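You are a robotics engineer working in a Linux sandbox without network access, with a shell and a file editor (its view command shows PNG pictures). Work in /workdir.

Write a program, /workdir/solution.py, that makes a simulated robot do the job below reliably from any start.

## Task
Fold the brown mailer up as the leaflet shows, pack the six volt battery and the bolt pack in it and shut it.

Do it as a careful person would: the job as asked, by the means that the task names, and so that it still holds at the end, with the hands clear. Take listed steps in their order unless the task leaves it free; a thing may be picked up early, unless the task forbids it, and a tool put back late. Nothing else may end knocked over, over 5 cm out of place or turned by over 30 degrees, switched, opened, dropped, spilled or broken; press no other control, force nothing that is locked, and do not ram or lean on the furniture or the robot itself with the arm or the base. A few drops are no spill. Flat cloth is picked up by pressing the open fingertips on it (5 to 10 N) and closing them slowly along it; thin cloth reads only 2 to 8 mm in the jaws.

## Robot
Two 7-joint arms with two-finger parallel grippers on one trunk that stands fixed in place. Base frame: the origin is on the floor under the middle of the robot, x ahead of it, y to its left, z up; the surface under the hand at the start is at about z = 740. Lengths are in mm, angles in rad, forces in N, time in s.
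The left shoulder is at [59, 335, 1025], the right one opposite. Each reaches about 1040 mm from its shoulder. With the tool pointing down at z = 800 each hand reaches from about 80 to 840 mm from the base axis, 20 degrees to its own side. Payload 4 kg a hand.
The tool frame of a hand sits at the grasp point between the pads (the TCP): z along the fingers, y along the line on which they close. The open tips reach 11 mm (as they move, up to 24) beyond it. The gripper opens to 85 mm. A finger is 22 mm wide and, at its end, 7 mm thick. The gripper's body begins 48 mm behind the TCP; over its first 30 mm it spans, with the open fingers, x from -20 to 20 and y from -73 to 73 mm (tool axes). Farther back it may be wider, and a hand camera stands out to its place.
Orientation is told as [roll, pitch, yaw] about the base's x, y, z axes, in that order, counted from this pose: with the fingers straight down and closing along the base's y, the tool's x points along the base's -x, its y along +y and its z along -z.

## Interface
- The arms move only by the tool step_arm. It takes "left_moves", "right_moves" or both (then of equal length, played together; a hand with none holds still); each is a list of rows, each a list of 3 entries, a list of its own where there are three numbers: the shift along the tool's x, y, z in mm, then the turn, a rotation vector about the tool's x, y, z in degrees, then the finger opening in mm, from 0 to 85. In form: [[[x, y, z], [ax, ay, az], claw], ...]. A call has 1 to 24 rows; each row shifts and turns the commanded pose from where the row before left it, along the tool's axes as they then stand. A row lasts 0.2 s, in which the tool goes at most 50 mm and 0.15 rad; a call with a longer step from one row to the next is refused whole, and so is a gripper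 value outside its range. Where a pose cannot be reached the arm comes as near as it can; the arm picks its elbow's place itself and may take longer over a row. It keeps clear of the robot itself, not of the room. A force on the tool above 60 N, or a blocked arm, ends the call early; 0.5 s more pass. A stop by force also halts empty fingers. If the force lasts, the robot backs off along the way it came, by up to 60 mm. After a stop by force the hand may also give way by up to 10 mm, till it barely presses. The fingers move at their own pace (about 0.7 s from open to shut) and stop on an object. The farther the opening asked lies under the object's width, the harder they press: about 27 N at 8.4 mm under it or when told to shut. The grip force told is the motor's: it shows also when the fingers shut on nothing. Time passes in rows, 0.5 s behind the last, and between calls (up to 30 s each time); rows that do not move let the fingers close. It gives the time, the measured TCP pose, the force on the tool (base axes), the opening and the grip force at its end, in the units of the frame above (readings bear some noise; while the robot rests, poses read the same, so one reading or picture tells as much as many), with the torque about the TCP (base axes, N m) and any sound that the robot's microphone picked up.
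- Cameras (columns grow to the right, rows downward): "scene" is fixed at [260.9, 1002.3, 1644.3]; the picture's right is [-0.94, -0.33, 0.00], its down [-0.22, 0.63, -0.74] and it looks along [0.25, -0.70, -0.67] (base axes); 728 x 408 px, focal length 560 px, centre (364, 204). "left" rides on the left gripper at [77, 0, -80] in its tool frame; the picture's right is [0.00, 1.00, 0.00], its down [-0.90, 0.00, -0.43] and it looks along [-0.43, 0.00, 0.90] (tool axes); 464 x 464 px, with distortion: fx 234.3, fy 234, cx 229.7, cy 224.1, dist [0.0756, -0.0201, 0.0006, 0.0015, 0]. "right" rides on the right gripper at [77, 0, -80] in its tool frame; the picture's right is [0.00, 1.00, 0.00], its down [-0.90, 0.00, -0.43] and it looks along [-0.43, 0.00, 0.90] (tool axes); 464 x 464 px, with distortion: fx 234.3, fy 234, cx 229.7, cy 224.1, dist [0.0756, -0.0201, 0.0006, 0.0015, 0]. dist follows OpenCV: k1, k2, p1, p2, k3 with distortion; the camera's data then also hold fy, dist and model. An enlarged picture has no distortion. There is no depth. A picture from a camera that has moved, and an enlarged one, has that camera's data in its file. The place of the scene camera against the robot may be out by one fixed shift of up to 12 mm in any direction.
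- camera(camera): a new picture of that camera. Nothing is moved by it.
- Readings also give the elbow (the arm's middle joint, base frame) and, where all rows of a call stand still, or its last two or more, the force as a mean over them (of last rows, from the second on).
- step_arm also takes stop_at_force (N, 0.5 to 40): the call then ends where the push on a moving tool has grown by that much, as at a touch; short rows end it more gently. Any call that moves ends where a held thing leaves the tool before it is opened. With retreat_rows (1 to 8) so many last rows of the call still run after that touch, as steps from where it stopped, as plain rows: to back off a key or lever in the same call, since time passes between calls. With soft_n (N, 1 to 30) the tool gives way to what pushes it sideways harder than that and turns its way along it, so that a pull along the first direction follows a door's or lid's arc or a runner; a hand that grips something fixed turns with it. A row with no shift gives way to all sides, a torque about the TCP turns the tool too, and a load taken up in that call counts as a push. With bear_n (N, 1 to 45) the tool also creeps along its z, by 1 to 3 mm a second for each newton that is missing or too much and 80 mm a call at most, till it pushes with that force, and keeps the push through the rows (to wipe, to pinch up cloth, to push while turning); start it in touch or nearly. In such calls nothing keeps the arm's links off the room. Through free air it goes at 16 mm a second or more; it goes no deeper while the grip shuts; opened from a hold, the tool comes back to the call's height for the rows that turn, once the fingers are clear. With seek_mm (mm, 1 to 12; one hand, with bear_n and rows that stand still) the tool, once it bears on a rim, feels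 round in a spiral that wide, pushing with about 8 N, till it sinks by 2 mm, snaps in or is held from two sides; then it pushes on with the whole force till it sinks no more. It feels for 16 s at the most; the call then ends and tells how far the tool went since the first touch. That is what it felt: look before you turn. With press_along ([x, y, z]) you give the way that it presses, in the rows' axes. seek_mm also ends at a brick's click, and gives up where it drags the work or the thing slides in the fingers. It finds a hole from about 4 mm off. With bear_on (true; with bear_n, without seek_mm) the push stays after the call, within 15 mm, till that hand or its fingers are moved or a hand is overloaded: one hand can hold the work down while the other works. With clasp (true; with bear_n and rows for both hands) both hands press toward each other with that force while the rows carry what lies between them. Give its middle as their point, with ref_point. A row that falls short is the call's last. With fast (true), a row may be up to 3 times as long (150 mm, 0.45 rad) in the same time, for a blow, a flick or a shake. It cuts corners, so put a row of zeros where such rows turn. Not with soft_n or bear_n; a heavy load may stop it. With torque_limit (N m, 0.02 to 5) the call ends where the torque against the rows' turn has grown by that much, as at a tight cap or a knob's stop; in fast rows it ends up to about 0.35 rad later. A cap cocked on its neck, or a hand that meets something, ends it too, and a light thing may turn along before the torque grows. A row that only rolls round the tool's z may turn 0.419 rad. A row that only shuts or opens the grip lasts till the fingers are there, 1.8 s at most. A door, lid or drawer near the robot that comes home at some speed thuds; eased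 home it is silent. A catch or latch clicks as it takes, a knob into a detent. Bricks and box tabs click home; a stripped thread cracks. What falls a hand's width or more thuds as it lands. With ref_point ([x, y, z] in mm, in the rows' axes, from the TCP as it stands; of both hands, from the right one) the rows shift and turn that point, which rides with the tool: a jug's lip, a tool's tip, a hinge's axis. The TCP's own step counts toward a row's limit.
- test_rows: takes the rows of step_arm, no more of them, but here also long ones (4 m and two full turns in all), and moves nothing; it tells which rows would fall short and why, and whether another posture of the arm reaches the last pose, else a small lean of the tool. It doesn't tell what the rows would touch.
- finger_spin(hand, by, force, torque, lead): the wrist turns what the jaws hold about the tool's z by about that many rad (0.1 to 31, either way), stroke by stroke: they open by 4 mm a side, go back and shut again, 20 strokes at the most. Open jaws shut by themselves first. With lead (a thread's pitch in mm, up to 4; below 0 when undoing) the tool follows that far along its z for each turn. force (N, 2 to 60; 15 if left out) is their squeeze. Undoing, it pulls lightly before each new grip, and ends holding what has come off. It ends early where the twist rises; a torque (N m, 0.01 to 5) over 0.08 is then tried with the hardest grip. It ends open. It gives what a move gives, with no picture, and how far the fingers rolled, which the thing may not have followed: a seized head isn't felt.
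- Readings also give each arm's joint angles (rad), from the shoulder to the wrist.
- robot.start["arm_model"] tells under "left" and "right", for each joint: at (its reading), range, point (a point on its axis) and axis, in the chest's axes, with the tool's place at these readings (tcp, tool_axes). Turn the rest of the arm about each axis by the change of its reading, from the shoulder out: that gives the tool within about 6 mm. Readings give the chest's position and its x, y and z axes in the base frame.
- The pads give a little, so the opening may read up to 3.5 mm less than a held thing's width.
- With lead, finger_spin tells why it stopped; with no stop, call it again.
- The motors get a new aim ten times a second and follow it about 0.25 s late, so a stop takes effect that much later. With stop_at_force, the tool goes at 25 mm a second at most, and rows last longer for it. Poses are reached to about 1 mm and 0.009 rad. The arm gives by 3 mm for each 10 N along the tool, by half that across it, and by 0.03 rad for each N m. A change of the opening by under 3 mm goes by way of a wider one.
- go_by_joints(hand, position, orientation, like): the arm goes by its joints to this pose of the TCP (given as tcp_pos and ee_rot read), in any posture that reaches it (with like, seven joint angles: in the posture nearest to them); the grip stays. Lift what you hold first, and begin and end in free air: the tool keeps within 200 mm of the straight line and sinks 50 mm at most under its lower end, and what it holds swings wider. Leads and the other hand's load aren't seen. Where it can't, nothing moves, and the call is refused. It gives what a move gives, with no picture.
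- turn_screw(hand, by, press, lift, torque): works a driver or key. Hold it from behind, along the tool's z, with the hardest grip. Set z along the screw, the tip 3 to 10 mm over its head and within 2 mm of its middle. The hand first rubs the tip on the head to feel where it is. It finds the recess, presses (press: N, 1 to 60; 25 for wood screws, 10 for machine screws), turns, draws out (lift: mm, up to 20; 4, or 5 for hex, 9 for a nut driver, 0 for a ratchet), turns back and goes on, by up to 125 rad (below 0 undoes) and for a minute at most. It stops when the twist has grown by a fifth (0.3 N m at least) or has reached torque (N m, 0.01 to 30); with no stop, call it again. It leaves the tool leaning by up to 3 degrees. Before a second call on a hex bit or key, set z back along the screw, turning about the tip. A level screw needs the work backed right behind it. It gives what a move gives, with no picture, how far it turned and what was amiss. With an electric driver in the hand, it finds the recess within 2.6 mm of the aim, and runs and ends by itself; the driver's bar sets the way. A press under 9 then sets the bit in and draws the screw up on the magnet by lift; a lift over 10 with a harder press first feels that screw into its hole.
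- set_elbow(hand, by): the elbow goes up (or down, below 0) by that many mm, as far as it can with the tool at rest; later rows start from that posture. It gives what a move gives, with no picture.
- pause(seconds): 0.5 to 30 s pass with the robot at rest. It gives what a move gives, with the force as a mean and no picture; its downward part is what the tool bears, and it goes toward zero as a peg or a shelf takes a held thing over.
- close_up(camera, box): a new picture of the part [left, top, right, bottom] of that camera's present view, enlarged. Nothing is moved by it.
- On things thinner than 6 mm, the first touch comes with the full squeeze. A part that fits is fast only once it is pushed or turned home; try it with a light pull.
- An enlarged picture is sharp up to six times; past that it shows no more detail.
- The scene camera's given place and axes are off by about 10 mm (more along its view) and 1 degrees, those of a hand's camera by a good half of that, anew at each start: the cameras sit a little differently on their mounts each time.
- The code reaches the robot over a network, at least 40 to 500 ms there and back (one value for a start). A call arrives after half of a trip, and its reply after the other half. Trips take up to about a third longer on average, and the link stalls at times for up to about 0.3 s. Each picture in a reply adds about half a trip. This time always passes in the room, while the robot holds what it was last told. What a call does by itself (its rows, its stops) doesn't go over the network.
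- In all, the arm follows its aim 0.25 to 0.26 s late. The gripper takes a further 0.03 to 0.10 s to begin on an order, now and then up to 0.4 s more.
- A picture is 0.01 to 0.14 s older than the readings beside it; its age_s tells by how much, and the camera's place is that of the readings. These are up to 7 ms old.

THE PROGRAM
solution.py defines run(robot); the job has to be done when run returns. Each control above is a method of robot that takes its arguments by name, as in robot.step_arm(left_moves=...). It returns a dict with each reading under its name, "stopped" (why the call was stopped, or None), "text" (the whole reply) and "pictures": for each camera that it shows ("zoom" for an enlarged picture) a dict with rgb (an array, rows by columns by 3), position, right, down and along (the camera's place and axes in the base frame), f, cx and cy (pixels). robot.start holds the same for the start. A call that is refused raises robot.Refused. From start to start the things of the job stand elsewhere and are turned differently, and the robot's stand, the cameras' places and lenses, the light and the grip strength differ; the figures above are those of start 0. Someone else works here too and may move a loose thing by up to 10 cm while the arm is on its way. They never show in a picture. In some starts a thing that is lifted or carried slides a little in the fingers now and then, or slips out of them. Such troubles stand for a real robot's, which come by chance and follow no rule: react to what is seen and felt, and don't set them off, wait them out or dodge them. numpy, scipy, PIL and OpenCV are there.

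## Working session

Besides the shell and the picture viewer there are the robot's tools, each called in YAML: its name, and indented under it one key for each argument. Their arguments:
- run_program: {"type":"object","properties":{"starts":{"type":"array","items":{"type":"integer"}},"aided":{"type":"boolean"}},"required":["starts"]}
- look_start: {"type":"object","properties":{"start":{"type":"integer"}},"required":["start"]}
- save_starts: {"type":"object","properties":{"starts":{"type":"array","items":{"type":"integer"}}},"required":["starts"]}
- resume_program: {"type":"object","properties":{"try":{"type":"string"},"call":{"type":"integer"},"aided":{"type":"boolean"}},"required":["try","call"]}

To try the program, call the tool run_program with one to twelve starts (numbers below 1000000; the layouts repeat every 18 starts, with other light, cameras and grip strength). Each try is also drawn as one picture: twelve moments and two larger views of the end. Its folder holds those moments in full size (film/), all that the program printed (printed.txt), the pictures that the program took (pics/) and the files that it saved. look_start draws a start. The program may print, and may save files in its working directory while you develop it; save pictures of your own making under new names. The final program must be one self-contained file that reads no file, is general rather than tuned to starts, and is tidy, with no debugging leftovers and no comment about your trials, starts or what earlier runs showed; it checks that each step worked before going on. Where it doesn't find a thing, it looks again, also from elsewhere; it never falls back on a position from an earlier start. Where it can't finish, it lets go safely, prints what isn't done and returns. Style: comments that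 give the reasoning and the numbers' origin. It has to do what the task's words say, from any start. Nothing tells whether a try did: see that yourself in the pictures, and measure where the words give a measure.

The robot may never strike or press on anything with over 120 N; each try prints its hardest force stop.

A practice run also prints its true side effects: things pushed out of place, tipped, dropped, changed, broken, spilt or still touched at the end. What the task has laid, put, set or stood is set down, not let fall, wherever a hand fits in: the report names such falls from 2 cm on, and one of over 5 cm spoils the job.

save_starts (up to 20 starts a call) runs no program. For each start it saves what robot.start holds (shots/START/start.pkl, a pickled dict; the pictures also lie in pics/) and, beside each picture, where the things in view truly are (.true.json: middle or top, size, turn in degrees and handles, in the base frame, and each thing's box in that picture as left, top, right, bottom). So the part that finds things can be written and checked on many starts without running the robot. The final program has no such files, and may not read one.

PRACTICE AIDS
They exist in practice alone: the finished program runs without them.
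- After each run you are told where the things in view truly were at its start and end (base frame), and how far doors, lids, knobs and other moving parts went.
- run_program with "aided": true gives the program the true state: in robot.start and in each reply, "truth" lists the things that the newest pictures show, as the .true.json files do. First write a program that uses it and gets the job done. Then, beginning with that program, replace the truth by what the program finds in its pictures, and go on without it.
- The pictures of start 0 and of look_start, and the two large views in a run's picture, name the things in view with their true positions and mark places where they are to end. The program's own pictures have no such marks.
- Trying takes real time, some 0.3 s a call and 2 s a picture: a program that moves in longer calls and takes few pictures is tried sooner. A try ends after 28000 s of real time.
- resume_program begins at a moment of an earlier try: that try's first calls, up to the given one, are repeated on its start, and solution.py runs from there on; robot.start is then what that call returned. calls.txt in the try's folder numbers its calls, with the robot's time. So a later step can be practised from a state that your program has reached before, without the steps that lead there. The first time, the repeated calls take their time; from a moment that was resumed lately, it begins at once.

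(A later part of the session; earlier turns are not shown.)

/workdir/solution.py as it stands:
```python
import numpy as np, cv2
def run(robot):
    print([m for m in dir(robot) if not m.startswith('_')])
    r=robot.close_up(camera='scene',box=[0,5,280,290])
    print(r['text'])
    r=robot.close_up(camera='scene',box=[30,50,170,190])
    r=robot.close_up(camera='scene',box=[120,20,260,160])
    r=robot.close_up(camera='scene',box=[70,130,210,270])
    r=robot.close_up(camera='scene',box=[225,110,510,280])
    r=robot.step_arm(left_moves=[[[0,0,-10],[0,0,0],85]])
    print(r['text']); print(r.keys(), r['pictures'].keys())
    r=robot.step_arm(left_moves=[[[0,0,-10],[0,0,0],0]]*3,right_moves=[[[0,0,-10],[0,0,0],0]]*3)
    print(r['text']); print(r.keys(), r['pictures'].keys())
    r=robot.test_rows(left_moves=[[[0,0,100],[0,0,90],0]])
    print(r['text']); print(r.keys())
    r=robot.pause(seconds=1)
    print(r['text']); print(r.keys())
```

run_program:
  starts: [2]
  aided: true

```text
start 2: the program ran to its end; ended at 7 s after 9 calls; force stops 0; side effects: none; picture: runs/002_start2/film.png
truly, at the start (base frame, mm): brown mailer middle [553.0, -25.0, 741.0], turned -150.0 degrees; six volt battery middle [577.0, 260.0, 752.0], turned 119.0 degrees; brown mailer inside top [554.0, -29.0, 743.0], turned -150.0 degrees; bolt pack middle [510.0, -361.0, 749.0], turned -67.0 degrees; brown mailer right lid wing middle [546.0, -230.0, 741.0], turned to 0.0 degrees (shut 90.0, open 0.0); brown mailer right back ear middle [497.0, -157.0, 741.0], turned to 0.0 degrees (shut 90.0, open 0.0); brown mailer right wall top middle [409.0, -107.0, 741.0], turned to 0.0 degrees (shut 90.0, open 0.0); brown mailer right inner wall middle [377.0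, -126.0, 741.0], turned to 0.0 degrees (shut 90.0, open 0.0); brown mailer right outer wall middle [442.0, -89.0, 741.0], turned to -0.0 degrees (shut 90.0, open 0.0); brown mailer lid middle [639.0, -177.0, 741.0], turned to -0.0 degrees (shut 90.0, open 0.0); brown mailer front wall middle [509.0, 51.0, 741.0], turned to 0.0 degrees (shut 90.0, open 0.0); brown mailer back wall middle [596.0, -102.0, 741.0], turned to -0.0 degrees (shut 90.0, open 0.0); brown mailer tuck flap middle [680.0, -249.0, 741.0], turned to -0.0 degrees (shut 90.0, open 0.0); brown mailer right front ear middle [411.0, -7.0, 741.0], turned to -0.0 degrees (shut 90.0, open 0.0); brown mailer left front ear middle [608.0, 106.0, 741.0], turned to -0.0 degrees (shut 90.0, open 0.0); brown mailer left lid wing middle [732.0, -124.0, 741.0], turned to 0.0 degrees (shut 90.0, open 0.0)
truly, at the end (base frame, mm): brown mailer middle [553.0, -25.0, 741.0], turned -150.0 degrees; six volt battery middle [577.0, 260.0, 752.0], turned 119.0 degrees; brown mailer inside top [554.0, -29.0, 743.0], turned -150.0 degrees; bolt pack middle [510.0, -361.0, 749.0], turned -67.0 degrees; brown mailer right lid wing middle [546.0, -230.0, 741.0], turned to 0.0 degrees (shut 90.0, open 0.0); brown mailer right back ear middle [497.0, -157.0, 741.0], turned to 0.0 degrees (shut 90.0, open 0.0); brown mailer right wall top middle [409.0, -107.0, 741.0], turned to 0.0 degrees (shut 90.0, open 0.0); brown mailer right inner wall middle [377.0, -126.0, 741.0], turned to 0.0 degrees (shut 90.0, open 0.0); brown mailer right outer wall middle [442.0, -89.0, 741.0], turned to -0.0 degrees (shut 90.0, open 0.0); brown mailer lid middle [639.0, -177.0, 741.0], turned to -0.0 degrees (shut 90.0, open 0.0); brown mailer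 back wall middle [596.0, -102.0, 741.0], turned to -0.0 degrees (shut 90.0, open 0.0); brown mailer tuck flap middle [680.0, -249.0, 741.0], turned to -0.0 degrees (shut 90.0, open 0.0); brown mailer front wall middle [509.0, 51.0, 741.0], turned to 0.0 degrees (shut 90.0, open 0.0); brown mailer right front ear middle [411.0, -7.0, 741.0], turned to -0.0 degrees (shut 90.0, open 0.0); brown mailer left front ear middle [608.0, 106.0, 741.0], turned to -0.0 degrees (shut 90.0, open 0.0); brown mailer left lid wing middle [732.0, -124.0, 741.0], turned to 0.0 degrees (shut 90.0, open 0.0)
truly, parts that move: brown mailer right lid wing turns from 90 (shut) to 0 (open) degrees: 0 at the start, 0 to 0 on the way, 0 at the end; brown mailer right back ear turns from 90 (shut) to 0 (open) degrees: 0 at the start, 0 to 0 on the way, 0 at the end; brown mailer right wall top turns from 90 (shut) to 0 (open) degrees: 0 at the start, 0 to 0 on the way, 0 at the end; brown mailer right inner wall turns from 90 (shut) to 0 (open) degrees: 0 at the start, 0 to 0 on the way, 0 at the end; brown mailer right outer wall turns from 90 (shut) to 0 (open) degrees: -0 at the start, -0 to -0 on the way, -0 at the end; brown mailer lid turns from 90 (shut) to 0 (open) degrees: -0 at the start, -0 to -0 on the way, -0 at the end; brown mailer front wall turns from 90 (shut) to 0 (open) degrees: 0 at the start, 0 to 0 on the way, 0 at the end; brown mailer back wall turns from 90 (shut) to 0 (open) degrees: -0 at the start, -0 to -0 on the way, -0 at the end
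0.0]
left_ft_force: [0.0, 0.9, -0.2]
left_moment: [0.0, 0.02, -0.01]
left_finger_gap: 0.0
left_grip_force: 30.8
left_joint angles: [0.068, 0.293, -0.536, 1.377, 0.148, 1.51, 2.546]
left_elbow: [180.3, 327.4, 1428.7]
right_tcp_pos: [485.4, -244.6, 1065.1]
right_ee_rot: [0.004, -0.004, 0.0]
right_ft_force: [0.2, 0.0, -0.4]
right_moment: [-0.02, 0.02, -0.03]
right_finger_gap: 0.2
right_grip_force: 30.5
right_joint angles: [-0.546, 0.606, -1.325, 1.415, 0.585, 1.557, 2.407]
right_elbow: [255.4, -461.6, 1374.6]
left joints allow a turn about the tool's z of: [0.524, -5.934]
right joints allow a turn about the tool's z of: [6.109, -1.047]
chest position: [0.0, 0.3, 1024.8]
chest axes: [[1.0, 0.0, 0.0], [0.0, 1.0, 0.0], [0.0, 0.0, 1.0]]
dict_keys(['stopped', 'text', 'time', 'left_tcp_pos', 'left_ee_rot', 'left_ft_force', 'left_moment', 'left_finger_gap', 'left_grip_force', 'left_joint angles', 'left_elbow', 'right_tcp_pos', 'right_ee_rot', 'right_ft_force', 'right_moment', 'right_finger_gap', 'right_grip_force', 'right_joint angles', 'right_elbow', "left joints allow a turn about the tool's z of", "right joints allow a turn about the tool's z of", 'chest position', 'chest axes', 'truth', 'pictures']) dict_keys([])
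every row is in reach
dict_keys(['stopped', 'text', 'every row is in reach', 'truth', 'pictures'])
time: 7.0
left_tcp_pos: [435.8, 146.6, 1101.1]
left_ee_rot: [-0.002, -0.002, 0.002]
left_ft_force: [-0.3, -0.1, -0.6]
left_mean force: [-0.31, 0.02, 0.0]
left_moment: [-0.03, 0.0, -0.01]
left_finger_gap: 0.0
left_grip_force: 30.9
left_joint angles: [0.068, 0.295, -0.536, 1.377, 0.148, 1.51, 2.546]
left_elbow: [177.1, 328.5, 1428.1]
right_tcp_pos: [485.3, -244.6, 1064.6]
right_ee_rot: [0.002, -0.002, 0.0]
right_ft_force: [-0.2, 0.1, 0.0]
right_mean force: [0.03, 0.18, 0.12]
right_moment: [0.0, 0.04, 0.02]
right_finger_gap: 0.2
right_grip_force: 30.0
right_joint angles: [-0.546, 0.606, -1.325, 1.417, 0.585, 1.557, 2.407]
right_elbow: [255.4, -461.6, 1374.6]
chest position: [0.0, 0.3, 1024.8]
chest axes: [[1.0, 0.0, 0.0], [0.0, 1.0, 0.0], [0.0, 0.0, 1.0]]
dict_keys(['stopped', 'text', 'time', 'left_tcp_pos', 'left_ee_rot', 'left_ft_force', 'left_mean force', 'left_moment', 'left_finger_gap', 'left_grip_force', 'left_joint angles', 'left_elbow', 'right_tcp_pos', 'right_ee_rot', 'right_ft_force', 'right_mean force', 'right_moment', 'right_finger_gap', 'right_grip_force', 'right_joint angles', 'right_elbow', 'chest position', 'chest axes', 'truth', 'pictures'])
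```

```bash
cd /workdir; ls -R runs/002_start2; cat runs/002_start2/calls.txt; head -30 runs/002_start2/printed.txt; python3 -c "
import json
for i in (5,8):
  for c in ['scene','left','right']:
    for t in json.load(open(f'shots/{i}/pics/000_{c}.true.json'))['things']:
        if t['name']=='leaflet': print(t)
"
```

```text
runs/002_start2:
calls.txt
film
film.png
pics
printed.txt
solution.py

runs/002_start2/film:
00_0s.png
01_0s.png
02_0s.png
03_5s.png
04_5s.png
05_5s.png
06_5s.png
07_5s.png
08_5s.png
09_7s.png
10_7s.png
11_7s.png

runs/002_start2/pics:
000_left.json
000_left.png
000_right.json
000_right.png
000_scene.json
000_scene.png
001_zoom.json
001_zoom.png
002_zoom.json
002_zoom.png
003_zoom.json
003_zoom.png
004_zoom.json
004_zoom.png
005_zoom.json
005_zoom.png
1 0.2 s close_up
2 0.7 s close_up
3 1.2 s close_up
4 1.7 s close_up
5 2.1 s close_up
6 3.4 s step_arm
7 4.8 s step_arm
8 5.1 s test_rows
9 7.0 s pause
['Refused', 'start']
1.43 times; it has an f, cx and cy of its own
time: 3.4
left_tcp_pos: [435.5, 146.4, 1070.9]
left_ee_rot: [0.0, 0.0, 0.002]
left_ft_force: [0.4, 0.3, -0.2]
left_moment: [0.01, 0.0, -0.03]
left_finger_gap: 85.4
left_grip_force: 0.1
left_joint angles: [0.066, 0.304, -0.532, 1.461, 0.155, 1.417, 2.538]
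left_elbow: [180.5, 327.7, 1425.7]
right_tcp_pos: [485.5, -244.6, 1035.3]
right_ee_rot: [0.0, -0.002, 0.0]
right_ft_force: [-0.5, 0.3, 0.5]
right_moment: [0.0, 0.0, -0.02]
right_finger_gap: 85.2
right_grip_force: 0.0
right_joint angles: [-0.548, 0.632, -1.311, 1.489, 0.611, 1.484, 2.379]
right_elbow: [260.8, -466.6, 1367.2]
left joints allow a turn about the tool's z of: [1.396, -5.934]
chest position: [0.0, 0.3, 1024.8]
chest axes: [[1.0, 0.0, 0.0], [0.0, 1.0, 0.0], [0.0, 0.0, 1.0]]
dict_keys(['stopped', 'text', 'time', 'left_tcp_pos', 'left_ee_rot', 'left_ft_force', 'left_moment', 'left_finger_gap', 'left_grip_force', 'left_joint angles', 'left_elbow', 'right_tcp_pos', 'right_ee_rot', 'right_ft_force', 'right_moment', 'right_finger_gap', 'right_grip_force', 'right_joint angles', 'right_elbow', "left joints allow a turn about the tool's z of", 'chest position', 'chest axes', 'truth', 'pictures']) dict_keys([])
time: 4.8
left_tcp_pos: [435.7, 146.6, 1101.5]
left_ee_rot: [-0.002, -0.002, 0.0]
left_ft_force: [0.0, 0.9, -0.2]
left_moment: [0.0, 0.02, -0.01]
left_finger_gap: 0.0
left_grip_force: 30.8
{'name': 'leaflet', 'centre': [764.0, 44.0, 873.0], 'size': [420.0, 193.0, 265.0], 'yaw': -97.0, 'tilt': 0, 'foot_top_z': [740.0, 1005.0], 'box': [458, 14, 630, 288]}
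{'name': 'leaflet', 'centre': [764.0, 44.0, 873.0], 'size': [420.0, 193.0, 265.0], 'yaw': -97.0, 'tilt': 0, 'foot_top_z': [740.0, 1005.0], 'box': [-16, 262, 265, 470]}
{'name': 'leaflet', 'centre': [764.0, 44.0, 873.0], 'size': [420.0, 193.0, 265.0], 'yaw': -97.0, 'tilt': 0, 'foot_top_z': [740.0, 1005.0], 'box': [256, 252, 478, 471]}
{'name': 'leaflet', 'centre': [779.0, -35.0, 873.0], 'size': [420.0, 193.0, 265.0], 'yaw': -79.0, 'tilt': 0, 'foot_top_z': [740.0, 1005.0], 'box': [48, 9, 303, 234]}
{'name': 'leaflet', 'centre': [779.0, -35.0, 873.0], 'size': [420.0, 193.0, 265.0], 'yaw': -79.0, 'tilt': 0, 'foot_top_z': [740.0, 1005.0], 'box': [-16, 252, 293, 470]}
{'name': 'leaflet', 'centre': [779.0, -35.0, 873.0], 'size': [420.0, 193.0, 265.0], 'yaw': -79.0, 'tilt': 0, 'foot_top_z': [740.0, 1005.0], 'box': [255, 254, 478, 471]}
```

View /workdir/runs/002_start2/film.png

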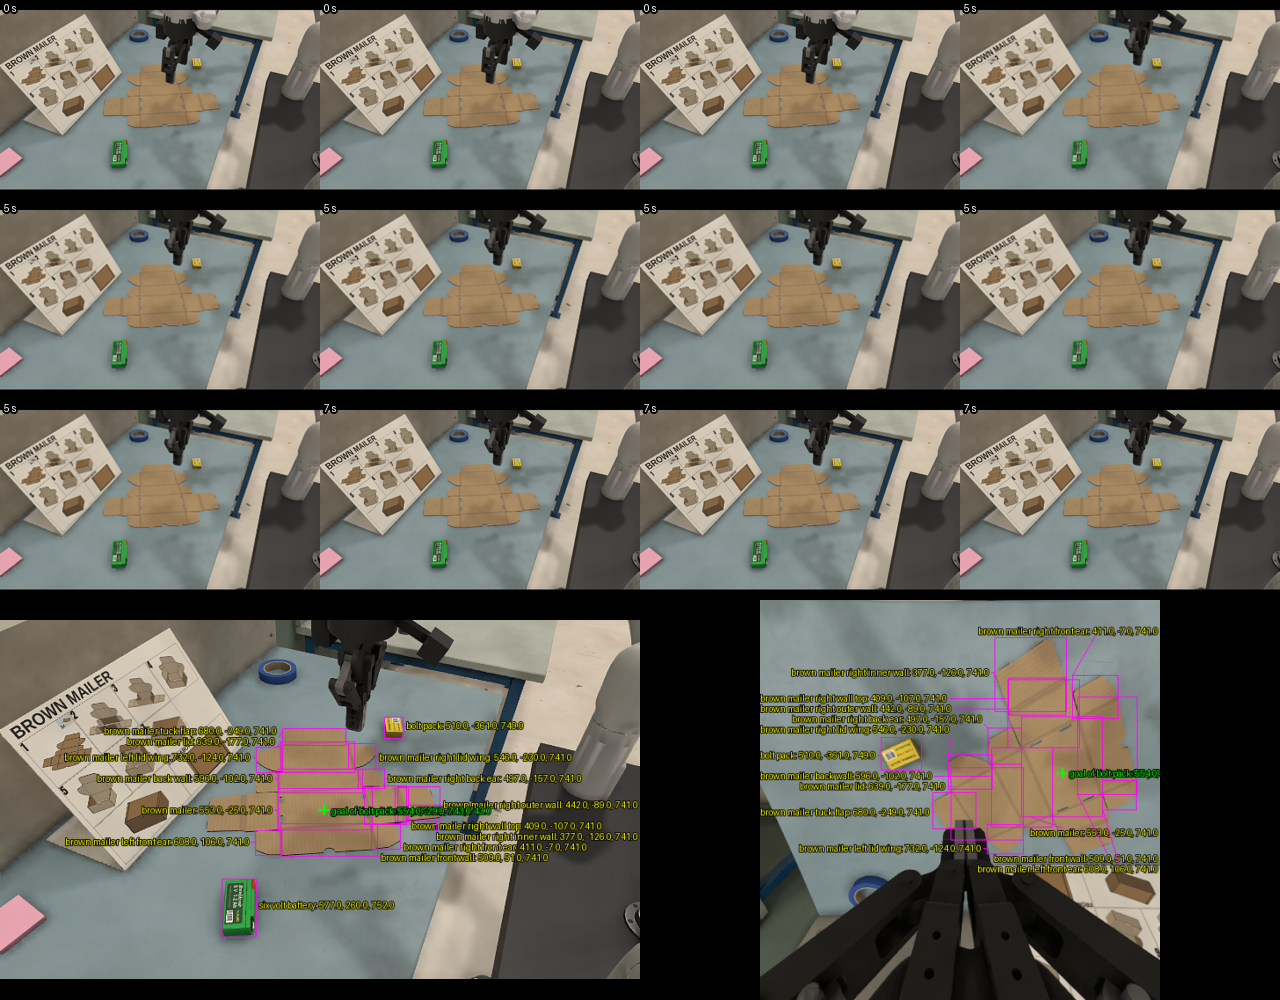

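```bash
cd /workdir; python3 -c "
import cv2,numpy as np
ims=[cv2.imread(f'runs/002_start2/pics/00{i}_zoom.png') for i in range(1,6)]
print([i.shape for i in ims], cv2.imread('runs/002_start2/film/00_0s.png').shape)
g=np.vstack([np.hstack([cv2.resize(i,(600,600),interpolation=cv2.INTER_CUBIC) for i in ims[r*2:r*2+2]]) for r in range(2)])
cv2.imwrite('tmp/a.png',g)
"; cat runs/002_start2/pics/005_zoom.json
```

```text
[(408, 728, 3), (408, 728, 3), (408, 728, 3), (408, 728, 3), (408, 728, 3)] (400, 640, 3)
{"position": [280.3, 607.5, 1413.9], "right": [-0.9143, -0.405, 0.0], "down": [-0.2739, 0.6185, -0.7365], "along": [0.2982, -0.6734, -0.6764], "f": 1263.8, "cx": 355.6, "cy": 225.6, "age_s": 0.021}
```

View /workdir/tmp/a.png

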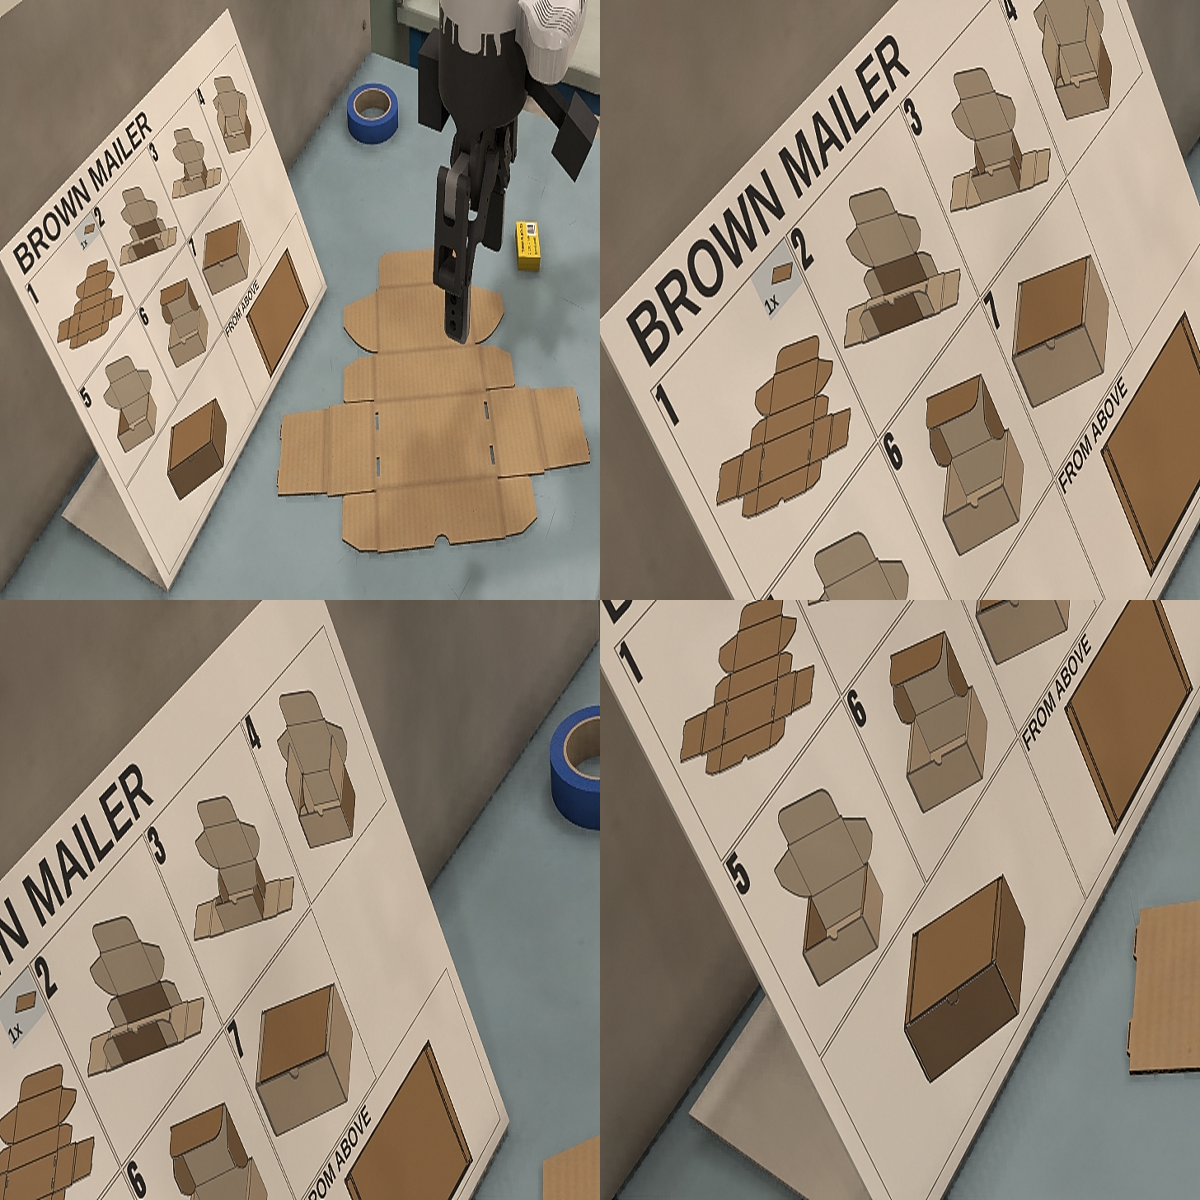

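View /workdir/runs/002_start2/pics/005_zoom.png

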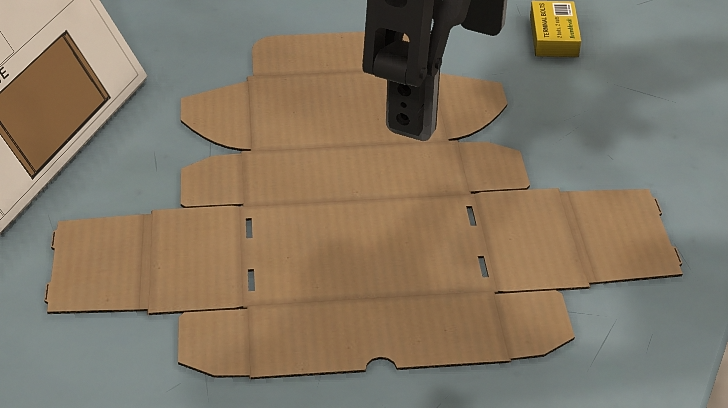

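```bash
cd /workdir; mkdir -p dev; cat > dev/lib.py <<'EOF'
import numpy as np, cv2, pickle
from scipy.spatial.transform import Rotation as Rot
np.set_printoptions(precision=1,suppress=True,linewidth=200)
R0=np.diag([-1.,1.,-1.])
A=lambda *a: np.array(a,float)
def rx(d): return Rot.from_euler('x',d,degrees=True).as_matrix()
def ry(d): return Rot.from_euler('y',d,degrees=True).as_matrix()
def rz(d): return Rot.from_euler('z',d,degrees=True).as_matrix()
def unit(v): v=np.array(v,float); return v/np.linalg.norm(v)
def rax(ax,d): return Rot.from_rotvec(unit(ax)*np.radians(d)).as_matrix()
H=('left','right')
class Bot:
    def __init__(s,robot):
        s.r=robot; s.last=robot.start; s.cmd={}; s.truth={}; s.n=0
        s.take(robot.start)
        for h in H:
            s.sync(h); s.cmd[h][2]=min(85,max(0,s.last[h+'_finger_gap']))
    def take(s,r):
        if 'left_tcp_pos' in r: s.last=r
        t=r.get('truth')
        if t:
            for x in (t['things'] if isinstance(t,dict) else t): s.truth[x['name']]=x
    def meas(s,h):
        return np.array(s.last[h+'_tcp_pos'],float), Rot.from_euler('xyz',s.last[h+'_ee_rot']).as_matrix()@R0
    def sync(s,h):
        p,R=s.meas(h); g=s.cmd[h][2] if h in s.cmd else 85
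        s.cmd[h]=[p,R,g]
    def F(s,h): return np.array(s.last.get(h+'_mean force',s.last[h+'_ft_force']))
    def play(s,paths,**kw):
        n=max(len(v) for v in paths.values())
        for i in range(0,n,24):
            args={}
            for h,v in paths.items():
                rows=[]
                for k in range(i,min(n,i+24)):
                    p,R,g=v[min(k,len(v)-1)]
                    p0,Rc,_=s.cmd[h]
                    rows.append([(Rc.T@(p-p0)).tolist(),Rot.from_matrix(Rc.T@R).as_rotvec(degrees=True).tolist(),float(g)])
                    s.cmd[h]=[np.array(p,float),R,g]
                args[h+'_moves']=rows
            r=s.r.step_arm(**args,**kw); s.take(r); s.n+=1
            if r['stopped']:
                print('STOP',r['stopped'])
                for h in paths: s.sync(h)
                return r
        return r
    def steps(s,a,b,v=45,w=8):
        d=np.linalg.norm(b[0]-a[0]); an=np.degrees(Rot.from_matrix(a[1].T@b[1]).magnitude())
        return max(1,int(np.ceil(d/v)),int(np.ceil(an/w)))
    def interp(s,a,b,n):
        rv=Rot.from_matrix(a[1].T@b[1]).as_rotvec()
        return [(a[0]+(b[0]-a[0])*k/n, a[1]@Rot.from_rotvec(rv*k/n).as_matrix(), b[2]) for k in range(1,n+1)]
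    def fill(s,a,b):
        b=list(b)+[None]*(3-len(b))
        return [np.array(a[0] if b[0] is None else b[0],float), a[1] if b[1] is None else b[1], a[2] if b[2] is None else b[2]]
    def go(s,v=45,w=8,left=None,right=None,hold=0,**kw):
        """left/right: list of waypoints (p,R,g); played together segment by segment"""
        W={h:x for h,x in (('left',left),('right',right)) if x is not None}
        cur={h:s.cmd[h] for h in W}; paths={h:[] for h in W}
        for k in range(max(len(x) for x in W.values())):
            nx={h:s.fill(cur[h],W[h][k]) if k<len(W[h]) else cur[h] for h in W}
            n=max(s.steps(cur[h],nx[h],v,w) for h in W)
            for h in W: paths[h]+=s.interp(cur[h],nx[h],n)
            cur=nx
        for h in W: paths[h]+=[paths[h][-1]]*hold
        return s.play(paths,**kw)
    def mv(s,h,*wps,**kw): return s.go(**{h:list(wps)},**kw)
    def show(s,tag=''):
        o=tag
        for h in H:
            p,R=s.meas(h)
            o+=f" | {h[0]} p{p} e{p-s.cmd[h][0]} a{np.degrees(Rot.from_matrix(R@s.cmd[h][1].T).magnitude()):.1f} F{s.F(h)} g{s.last[h+'_finger_gap']}"
        print(o)
    def pic(s,cam,name=None,box=None):
        r=s.r.camera(camera=cam) if box is None else s.r.close_up(camera=cam,box=[int(x) for x in box])
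        s.take(r); p=r['pictures'][cam if box is None else 'zoom']
        if name: cv2.imwrite(name+'.png',p['rgb'][...,::-1])
        return p
    def zoom(s,P,half,name=None,cam='scene'):
        c=s.r.start['pictures'].get('scene') if cam=='scene' else s.pic(cam)
        if c is None: c=s.scene
        d=np.array(P)-c['position']; z=d@c['along']; u=c['cx']+c['f']*d@c['right']/z; v=c['cy']+c['f']*d@c['down']/z; k=half*c['f']/z
        Hh,Ww=c['rgb'].shape[:2]
        return s.pic(cam,name,[max(0,u-k),max(0,v-k*.6),min(Ww,u+k),min(Hh,v+k*.6)])
    def angles(s):
        return {n[13:]:t['now'] for n,t in s.truth.items() if 'now' in t}
def down(yaw): return rz(yaw)@R0
EOF
cat > dev/mk.sh <<'EOF'
#!/bin/bash
cd /workdir; cat dev/lib.py "$@" > solution.py; python3 -m py_compile solution.py
EOF
chmod +x dev/mk.sh
cat > dev/e1.py <<'EOF'
def run(robot):
    b=Bot(robot); print(type(robot.start['truth']), list(b.truth)); b.show()
    # look straight down on the blank
    Rv=ry(25.5)@R0
    b.go(left=[(A(420,300,1000),None,85)],right=[(A(450,-350,1000),None,0)])
    print(Rv@A(-.43,0,.9))
    b.mv('left',(A(520,18,1060)-Rv@A(77,0,-80),Rv,85)); b.show()
    b.pic('left','top')
    for i,bx in enumerate([[40,40,250,250],[214,40,424,250],[40,160,250,370],[214,160,424,370]]): b.pic('left',None,bx)
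    # leaflet
    Rl=ry(-35)@R0
    b.mv('left',(A(480,18,1060),Rl,85)); b.show()
    b.pic('left','leaf')
    b.pic('left',None,[60,60,400,330])
    b.mv('left',(A(500,150,900),R0,0)); b.show()
    b.zoom(A(500,150,930),90,'f0')
    b.mv('left',(None,down(70),0)); b.zoom(A(500,150,930),90,'f1');b.zoom(A(500,150,890),40,'f2')
    b.mv('left',(None,None,85),hold=4); b.zoom(A(500,150,930),130,'f3')
    # touch the table
    for g in (0,20,40,60,85):
        b.mv('left',(A(350,330,775),R0,g),hold=4)
        r=b.mv('left',(A(350,330,740),),v=2,stop_at_force=3); b.show('touch%d'%g)
        b.mv('left',(None,),hold=3); b.show('still')
        b.mv('left',(b.cmd['left'][0]+A(0,0,-2),),hold=3); b.show('-2')
        b.mv('left',(None,),hold=3); b.show('still')
        b.mv('left',(b.cmd['left'][0]+A(0,0,-2),),hold=3); b.show('-2')
        b.mv('left',(b.cmd['left'][0]+A(0,0,20),),hold=3); b.show('+20')
    print(r['text'])
EOF
dev/mk.sh dev/e1.py
```

```text
(no output)
```

run_program:
  starts: [6]
  aided: true

```text
start 6: the program ran to its end; ended at 73 s after 52 calls; force stops 0; side effects: none; picture: runs/003_start6/film.png
truly, at the start (base frame, mm): brown mailer middle [406.0, 18.0, 741.0], turned -91.0 degrees; six volt battery middle [580.0, 339.0, 752.0], turned -140.0 degrees; brown mailer inside top [410.0, 18.0, 743.0], turned -91.0 degrees; bolt pack middle [452.0, -278.0, 749.0], turned -20.0 degrees; brown mailer right back ear middle [490.0, -97.0, 741.0], turned to 0.0 degrees (shut 90.0, open 0.0); brown mailer right inner wall middle [402.0, -183.0, 741.0], turned to 0.0 degrees (shut 90.0, open 0.0); brown mailer right wall top middle [403.0, -146.0, 741.0], turned to 0.0 degrees (shut 90.0, open 0.0); brown mailer right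 lid wing middle [578.0, -92.0, 741.0], turned to 0.0 degrees (shut 90.0, open 0.0); brown mailer right outer wall middle [403.0, -109.0, 741.0], turned to -0.0 degrees (shut 90.0, open 0.0); brown mailer left lid wing middle [582.0, 122.0, 741.0], turned to 0.0 degrees (shut 90.0, open 0.0); brown mailer left inner wall middle [410.0, 220.0, 741.0], turned to 0.0 degrees (shut 90.0, open 0.0); brown mailer left back ear middle [495.0, 131.0, 741.0], turned to 0.0 degrees (shut 90.0, open 0.0); brown mailer left wall top middle [409.0, 183.0, 741.0], turned to 0.0 degrees (shut 90.0, open 0.0); brown mailer left outer wall middle [408.0, 146.0, 741.0], turned to -0.0 degrees (shut 90.0, open 0.0); brown mailer right front ear middle [317.0, -94.0, 741.0], turned to -0.0 degrees (shut 90.0, open 0.0); brown mailer back wall middle [494.0, 17.0, 741.0], turned to -0.0 degrees (shut 90.0, open 0.0)
truly, at the end (base frame, mm): brown mailer middle [406.0, 18.0, 741.0], turned -91.0 degrees; six volt battery middle [580.0, 339.0, 752.0], turned -140.0 degrees; bolt pack middle [452.0, -278.0, 749.0], turned -20.0 degrees; brown mailer left front ear middle [322.0, 134.0, 741.0], turned to -0.0 degrees (shut 90.0, open 0.0); brown mailer left back ear middle [495.0, 131.0, 741.0], turned to 0.0 degrees (shut 90.0, open 0.0); brown mailer right inner wall middle [402.0, -183.0, 741.0], turned to 0.0 degrees (shut 90.0, open 0.0); brown mailer left lid wing middle [582.0, 122.0, 741.0], turned to 0.0 degrees (shut 90.0, open 0.0); brown mailer front wall middle [318.0, 20.0, 741.0], turned to 0.0 degrees (shut 90.0, open 0.0); brown mailer right wall top middle [403.0, -146.0, 741.0], turned to 0.0 degrees (shut 90.0, open 0.0); brown mailer back wall middle [494.0, 17.0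, 741.0], turned to -0.0 degrees (shut 90.0, open 0.0); brown mailer right outer wall middle [403.0, -109.0, 741.0], turned to -0.0 degrees (shut 90.0, open 0.0); brown mailer right back ear middle [490.0, -97.0, 741.0], turned to 0.0 degrees (shut 90.0, open 0.0); brown mailer right front ear middle [317.0, -94.0, 741.0], turned to -0.0 degrees (shut 90.0, open 0.0); brown mailer right lid wing middle [578.0, -92.0, 741.0], turned to 0.0 degrees (shut 90.0, open 0.0); brown mailer lid middle [580.0, 15.0, 741.0], turned to -0.0 degrees (shut 90.0, open 0.0); brown mailer tuck flap middle [663.0, 13.0, 741.0], turned to -0.0 degrees (shut 90.0, open 0.0)
truly, parts that move: brown mailer right back ear turns from 90 (shut) to 0 (open) degrees: 0 at the start, 0 to 0 on the way, 0 at the end; brown mailer right inner wall turns from 90 (shut) to 0 (open) degrees: 0 at the start, 0 to 0 on the way, 0 at the end; brown mailer right wall top turns from 90 (shut) to 0 (open) degrees: 0 at the start, 0 to 0 on the way, 0 at the end; brown mailer right lid wing turns from 90 (shut) to 0 (open) degrees: 0 at the start, 0 to 0 on the way, 0 at the end; brown mailer right outer wall turns from 90 (shut) to 0 (open) degrees: -0 at the start, -0 to -0 on the way, -0 at the end; brown mailer left lid wing turns from 90 (shut) to 0 (open) degrees: 0 at the start, 0 to 0 on the way, 0 at the end; brown mailer left inner wall turns from 90 (shut) to 0 (open) degrees: 0 at the start, 0 to 0 on the way, 0 at the end; brown mailer left back ear turns from 90 (shut) to 0 (open) degrees: 0 at the start, 0 to 0 on the way, 0 at the end
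[-0.4 -0.2  4.9] g60.3 | r p[ 448.9 -349.6  999.9] e[-1.1  0.4 -0.1] a0.3 F[-0.2 -0.2 -0.1] g0.0
still | l p[350.1 330.3 758.7] e[0.  0.2 1.6] a0.2 F[-0.3 -0.3  4.7] g60.3 | r p[ 448.9 -349.6  999.9] e[-1.1  0.4 -0.1] a0.3 F[ 0.2 -0.1  0. ] g0.0
-2 | l p[350.2 330.7 758.5] e[0.1 0.6 3.4] a0.1 F[-0.7  0.2  8.5] g60.9 | r p[ 448.8 -349.6  999.9] e[-1.2  0.4 -0.1] a0.3 F[-0.2 -0.1  0.1] g0.0
+20 | l p[350.9 331.9 776.1] e[0.8 1.8 1. ] a0.1 F[-0.3 -0.4  0.1] g60.0 | r p[ 448.9 -349.6  999.8] e[-1.1  0.4 -0.2] a0.2 F[-0.1 -0.1  0. ] g0.0
STOP stopped in row 15 (left hand): the force on the tool changed by as much as was asked; the commanded pose now lies on the row's line, as far along as the tool got
touch85 | l p[349.9 329.7 750.9] e[0. 0. 0.] a0.0 F[0.1 0.3 0.7] g85.4 | r p[ 448.9 -349.5  999.9] e[-1.1  0.5 -0.1] a0.3 F[ 0.1 -0.1 -0.4] g0.0
still | l p[349.9 329.7 751. ] e[0.  0.  0.1] a0.0 F[0.1 0.2 0.5] g84.9 | r p[ 448.9 -349.5  999.8] e[-1.1  0.5 -0.2] a0.3 F[-0.2  0.1  0.1] g0.0
-2 | l p[349.9 329.9 750.7] e[0.  0.2 1.8] a0.2 F[-0.1 -1.2  5. ] g85.7 | r p[ 448.9 -349.6  999.8] e[-1.1  0.4 -0.2] a0.3 F[-0.2  0.2  0. ] g0.0
still | l p[349.9 329.9 750.7] e[0.  0.2 1.8] a0.2 F[-0.1 -1.3  4.9] g85.7 | r p[ 448.9 -349.6  999.8] e[-1.1  0.4 -0.2] a0.3 F[0.1 0.  0. ] g0.0
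-2 | l p[349.9 329.9 750.7] e[0.  0.2 3.8] a0.3 F[-0.9 -1.3 11.2] g85.7 | r p[ 448.8 -349.7  999.9] e[-1.2  0.3 -0.1] a0.3 F[-0.1  0.1 -0.1] g0.0
+20 | l p[350.3 330.  766.9] e[0.4 0.3 0. ] a0.0 F[-0.1 -0.2  0.5] g84.8 | r p[ 448.9 -349.5  999.8] e[-1.1  0.5 -0.2] a0.3 F[-0.2  0.2 -0.1] g0.0
time: 66.3
left_tcp_pos: [349.9, 329.7, 750.9]
left_ee_rot: [0.002, 0.002, 0.0]
left_ft_force: [0.1, 0.3, 0.7]
left_moment: [-0.01, -0.05, -0.04]
left_finger_gap: 85.4
left_grip_force: 0.3
left_joint angles: [-0.154, 0.621, -0.201, 2.367, 0.623, 0.202, 2.519]
left_elbow: [301.4, 368.7, 1369.6]
right_tcp_pos: [448.9, -349.5, 999.9]
right_ee_rot: [-0.002, -0.002, 0.004]
right_ft_force: [0.1, -0.1, -0.4]
right_moment: [0.0, 0.03, 0.01]
right_finger_gap: 0.0
right_grip_force: 14.3
right_joint angles: [-0.747, 0.386, -0.955, 1.714, 0.337, 1.215, 2.852]
right_elbow: [166.3, -435.4, 1417.1]
left joints allow a turn about the tool's z of: [1.222, -6.283]
chest position: [-0.1, -0.2, 1025.1]
chest axes: [[1.0, 0.0, 0.0], [0.0, 1.0, 0.0], [0.0, 0.0, 1.0]]
stopped in row 15 (left hand): the force on the tool changed by as much as was asked; the commanded pose now lies on the row's line, as far along as the tool got
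```

```bash
cd /workdir; d=runs/003_start6; ls $d $d/pics; cut -c1-110 $d/printed.txt | head -60; cat > dev/grid.py <<'EOF'
import sys,cv2,numpy as np
# usage: grid.py out cols width files...
out,cols,w=sys.argv[1],int(sys.argv[2]),int(sys.argv[3]); fs=sys.argv[4:]
ims=[]
for f in fs:
    i=cv2.imread(f); i=cv2.resize(i,(w,int(i.shape[0]*w/i.shape[1])),interpolation=cv2.INTER_AREA if w<i.shape[1] else cv2.INTER_CUBIC)
    cv2.putText(i,f.split('/')[-1][:-4],(4,16),0,.55,(0,255,255),2); ims.append(i)
rows=[]
for r in range(0,len(ims),cols):
    x=ims[r:r+cols]; h=max(i.shape[0] for i in x)
    x=[np.pad(i,((0,h-i.shape[0]),(0,0),(0,0))) for i in x]; x=np.hstack(x)
    rows.append(np.pad(x,((0,0),(0,cols*w-x.shape[1]),(0,0))))
cv2.imwrite(out,np.vstack(rows))
EOF
python3 dev/grid.py tmp/a.png 2 728 $d/f[0-3].png $d/top.png $d/pics/007_zoom.png
```

```text
runs/003_start6:
calls.txt
f0.png
f1.png
f2.png
f3.png
film
film.png
leaf.png
pics
printed.txt
solution.py
top.png

runs/003_start6/pics:
000_left.json
000_left.png
000_right.json
000_right.png
000_scene.json
000_scene.png
003_left.json
003_left.png
004_zoom.json
004_zoom.png
006_zoom.json
006_zoom.png
007_zoom.json
007_zoom.png
008_zoom.json
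008_zoom.png
010_left.json
010_left.png
011_zoom.json
011_zoom.png
013_zoom.json
013_zoom.png
016_zoom.json
016_zoom.png
017_zoom.json
017_zoom.png
019_zoom.json
019_zoom.png
<class 'list'> ['brown mailer', 'six volt battery', 'brown mailer inside', 'bolt pack', 'brown mailer right ba
 | l p[559.6 282.7 979.5] e[0. 0. 0.] a0.0 F[1.1 0.2 0.3] g85.1 | r p[ 505.  -200.5  986.2] e[0. 0. 0.] a0.0 F
[ 0.  0. -1.]
 | l p[554.4  17.9 955.1] e[-0.7 -0.1  0.5] a1.4 F[-0.2  0.7  0.6] g85.1 | r p[ 449.2 -349.8  999.7] e[-0.8  0
 | l p[ 479.5   18.1 1059.9] e[-0.5  0.1 -0.1] a0.3 F[-0.7 -0.1  0.7] g85.1 | r p[ 449.2 -349.7  999.7] e[-0.8
 | l p[499.7 152.  899. ] e[-0.3  2.  -1. ] a0.1 F[-1.1 -0.2  0.5] g0.2 | r p[ 448.9 -349.7  999.9] e[-1.1  0.
STOP stopped in row 8 (left hand): the force on the tool changed by as much as was asked; the commanded pose n
touch0 | l p[349.8 330.3 763.8] e[0. 0. 0.] a0.0 F[0.  0.  0.5] g0.1 | r p[ 448.9 -349.5  999.8] e[-1.1  0.5 -
still | l p[349.7 330.3 763.8] e[-0.1  0.   0. ] a0.1 F[0.2 0.1 0.2] g0.1 | r p[ 448.9 -349.5  999.9] e[-1.1  
-2 | l p[349.7 330.3 763.8] e[-0.1  0.   2. ] a0.0 F[-0.8 -0.1  5.6] g0.1 | r p[ 448.8 -349.6  999.9] e[-1.2  
still | l p[349.7 330.3 763.8] e[-0.1  0.   2. ] a0.0 F[-0.7 -0.2  5.7] g0.1 | r p[ 448.8 -349.6  999.9] e[-1.
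-2 | l p[349.7 330.3 763.7] e[-0.1  0.   3.9] a0.1 F[-2.2  1.5 11.4] g0.1 | r p[ 448.8 -349.6  999.9] e[-1.2  
+20 | l p[351.  328.8 780.2] e[ 1.2 -1.5  0.4] a0.1 F[-0.1 -0.3  0.8] g0.1 | r p[ 448.9 -349.5  999.8] e[-1.1 
STOP stopped in row 7 (left hand): the force on the tool changed by as much as was asked; the commanded pose n
touch20 | l p[350.3 329.5 764.2] e[0. 0. 0.] a0.0 F[ 1.2 -0.2  0.9] g20.1 | r p[ 448.9 -349.5  999.9] e[-1.1  
still | l p[350.1 329.6 764.2] e[-0.2  0.1  0. ] a0.1 F[-0.1 -0.1  0.1] g20.1 | r p[ 448.9 -349.5  999.8] e[-1
-2 | l p[350.1 329.6 764.2] e[-0.2  0.1  2. ] a0.0 F[-0.9  0.   5.7] g20.1 | r p[ 448.8 -349.6  999.9] e[-1.2 
still | l p[350.1 329.6 764.2] e[-0.2  0.1  2. ] a0.0 F[-0.8  0.3  5.6] g20.1 | r p[ 448.8 -349.6  999.9] e[-1
-2 | l p[350.1 329.6 764.2] e[-0.2  0.1  4. ] a0.0 F[-1.1  0.5  8.6] g20.1 | r p[ 448.8 -349.6  999.9] e[-1.2 
+20 | l p[348.2 330.4 781.6] e[-2.1  0.9  1.4] a0.1 F[-0.   0.5  0.3] g20.1 | r p[ 448.9 -349.4  999.8] e[-1.1
STOP stopped in row 9 (left hand): the force on the tool changed by as much as was asked; the commanded pose n
touch40 | l p[349.8 330.  762.6] e[0. 0. 0.] a0.0 F[0.  0.4 1.4] g39.9 | r p[ 448.9 -349.5  999.8] e[-1.1  0.5
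still | l p[349.8 330.1 762.6] e[0.  0.1 0. ] a0.0 F[ 0.1 -0.1  0.5] g39.9 | r p[ 448.9 -349.5  999.9] e[-1.1 
-2 | l p[349.8 330.2 762.5] e[0.  0.2 1.9] a0.2 F[-0.9 -0.   5.3] g39.9 | r p[ 448.9 -349.6  999.9] e[-1.1  0.
still | l p[349.8 330.2 762.5] e[0.  0.2 1.9] a0.2 F[-0.6  0.5  5.7] g39.9 | r p[ 448.9 -349.6  999.9] e[-1.1 
-2 | l p[349.8 330.  762.4] e[0.  0.  3.8] a0.1 F[-1.5 -0.5 11.3] g40.6 | r p[ 448.8 -349.6  999.9] e[-1.2  0.
+20 | l p[349.9 330.5 779.1] e[0.1 0.5 0.5] a0.0 F[-0.1 -0.   0.5] g40.0 | r p[ 448.9 -349.6  999.8] e[-1.1  0
STOP stopped in row 10 (left hand): the force on the tool changed by as much as was asked; the commanded pose 
touch60 | l p[350.1 330.1 759.1] e[0. 0. 0.] a0.0 F[ 0.9 -0.5  1.9] g60.1 | r p[ 448.9 -349.5  999.9] e[-1.1  
still | l p[350.  330.3 759.1] e[-0.1  0.2  0. ] a0.0 F[ 0.3 -0.5  1.1] g60.1 | r p[ 448.9 -349.5  999.8] e[-1
-2 | l p[350.1 330.3 758.7] e[0.  0.2 1.6] a0.2 F[-0.4 -0.2  4.9] g60.3 | r p[ 448.9 -349.6  999.9] e[-1.1  0.
still | l p[350.1 330.3 758.7] e[0.  0.2 1.6] a0.2 F[-0.3 -0.3  4.7] g60.3 | r p[ 448.9 -349.6  999.9] e[-1.1 
-2 | l p[350.2 330.7 758.5] e[0.1 0.6 3.4] a0.1 F[-0.7  0.2  8.5] g60.9 | r p[ 448.8 -349.6  999.9] e[-1.2  0.
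+20 | l p[350.9 331.9 776.1] e[0.8 1.8 1. ] a0.1 F[-0.3 -0.4  0.1] g60.0 | r p[ 448.9 -349.6  999.8] e[-1.1  0
STOP stopped in row 15 (left hand): the force on the tool changed by as much as was asked; the commanded pose 
touch85 | l p[349.9 329.7 750.9] e[0. 0. 0.] a0.0 F[0.1 0.3 0.7] g85.4 | r p[ 448.9 -349.5  999.9] e[-1.1  0.5
still | l p[349.9 329.7 751. ] e[0.  0.  0.1] a0.0 F[0.1 0.2 0.5] g84.9 | r p[ 448.9 -349.5  999.8] e[-1.1  0.
-2 | l p[349.9 329.9 750.7] e[0.  0.2 1.8] a0.2 F[-0.1 -1.2  5. ] g85.7 | r p[ 448.9 -349.6  999.8] e[-1.1  0.
still | l p[349.9 329.9 750.7] e[0.  0.2 1.8] a0.2 F[-0.1 -1.3  4.9] g85.7 | r p[ 448.9 -349.6  999.8] e[-1.1 
-2 | l p[349.9 329.9 750.7] e[0.  0.2 3.8] a0.3 F[-0.9 -1.3 11.2] g85.7 | r p[ 448.8 -349.7  999.9] e[-1.2  0.
+20 | l p[350.3 330.  766.9] e[0.4 0.3 0. ] a0.0 F[-0.1 -0.2  0.5] g84.8 | r p[ 448.9 -349.5  999.8] e[-1.1  0
time: 66.3
left_tcp_pos: [349.9, 329.7, 750.9]
left_ee_rot: [0.002, 0.002, 0.0]
left_ft_force: [0.1, 0.3, 0.7]
left_moment: [-0.01, -0.05, -0.04]
left_finger_gap: 85.4
left_grip_force: 0.3
left_joint angles: [-0.154, 0.621, -0.201, 2.367, 0.623, 0.202, 2.519]
left_elbow: [301.4, 368.7, 1369.6]
right_tcp_pos: [448.9, -349.5, 999.9]
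right_ee_rot: [-0.002, -0.002, 0.004]
right_ft_force: [0.1, -0.1, -0.4]
right_moment: [0.0, 0.03, 0.01]
right_finger_gap: 0.0
right_grip_force: 14.3
right_joint angles: [-0.747, 0.386, -0.955, 1.714, 0.337, 1.215, 2.852]
right_elbow: [166.3, -435.4, 1417.1]
left joints allow a turn about the tool's z of: [1.222, -6.283]
chest position: [-0.1, -0.2, 1025.1]
```

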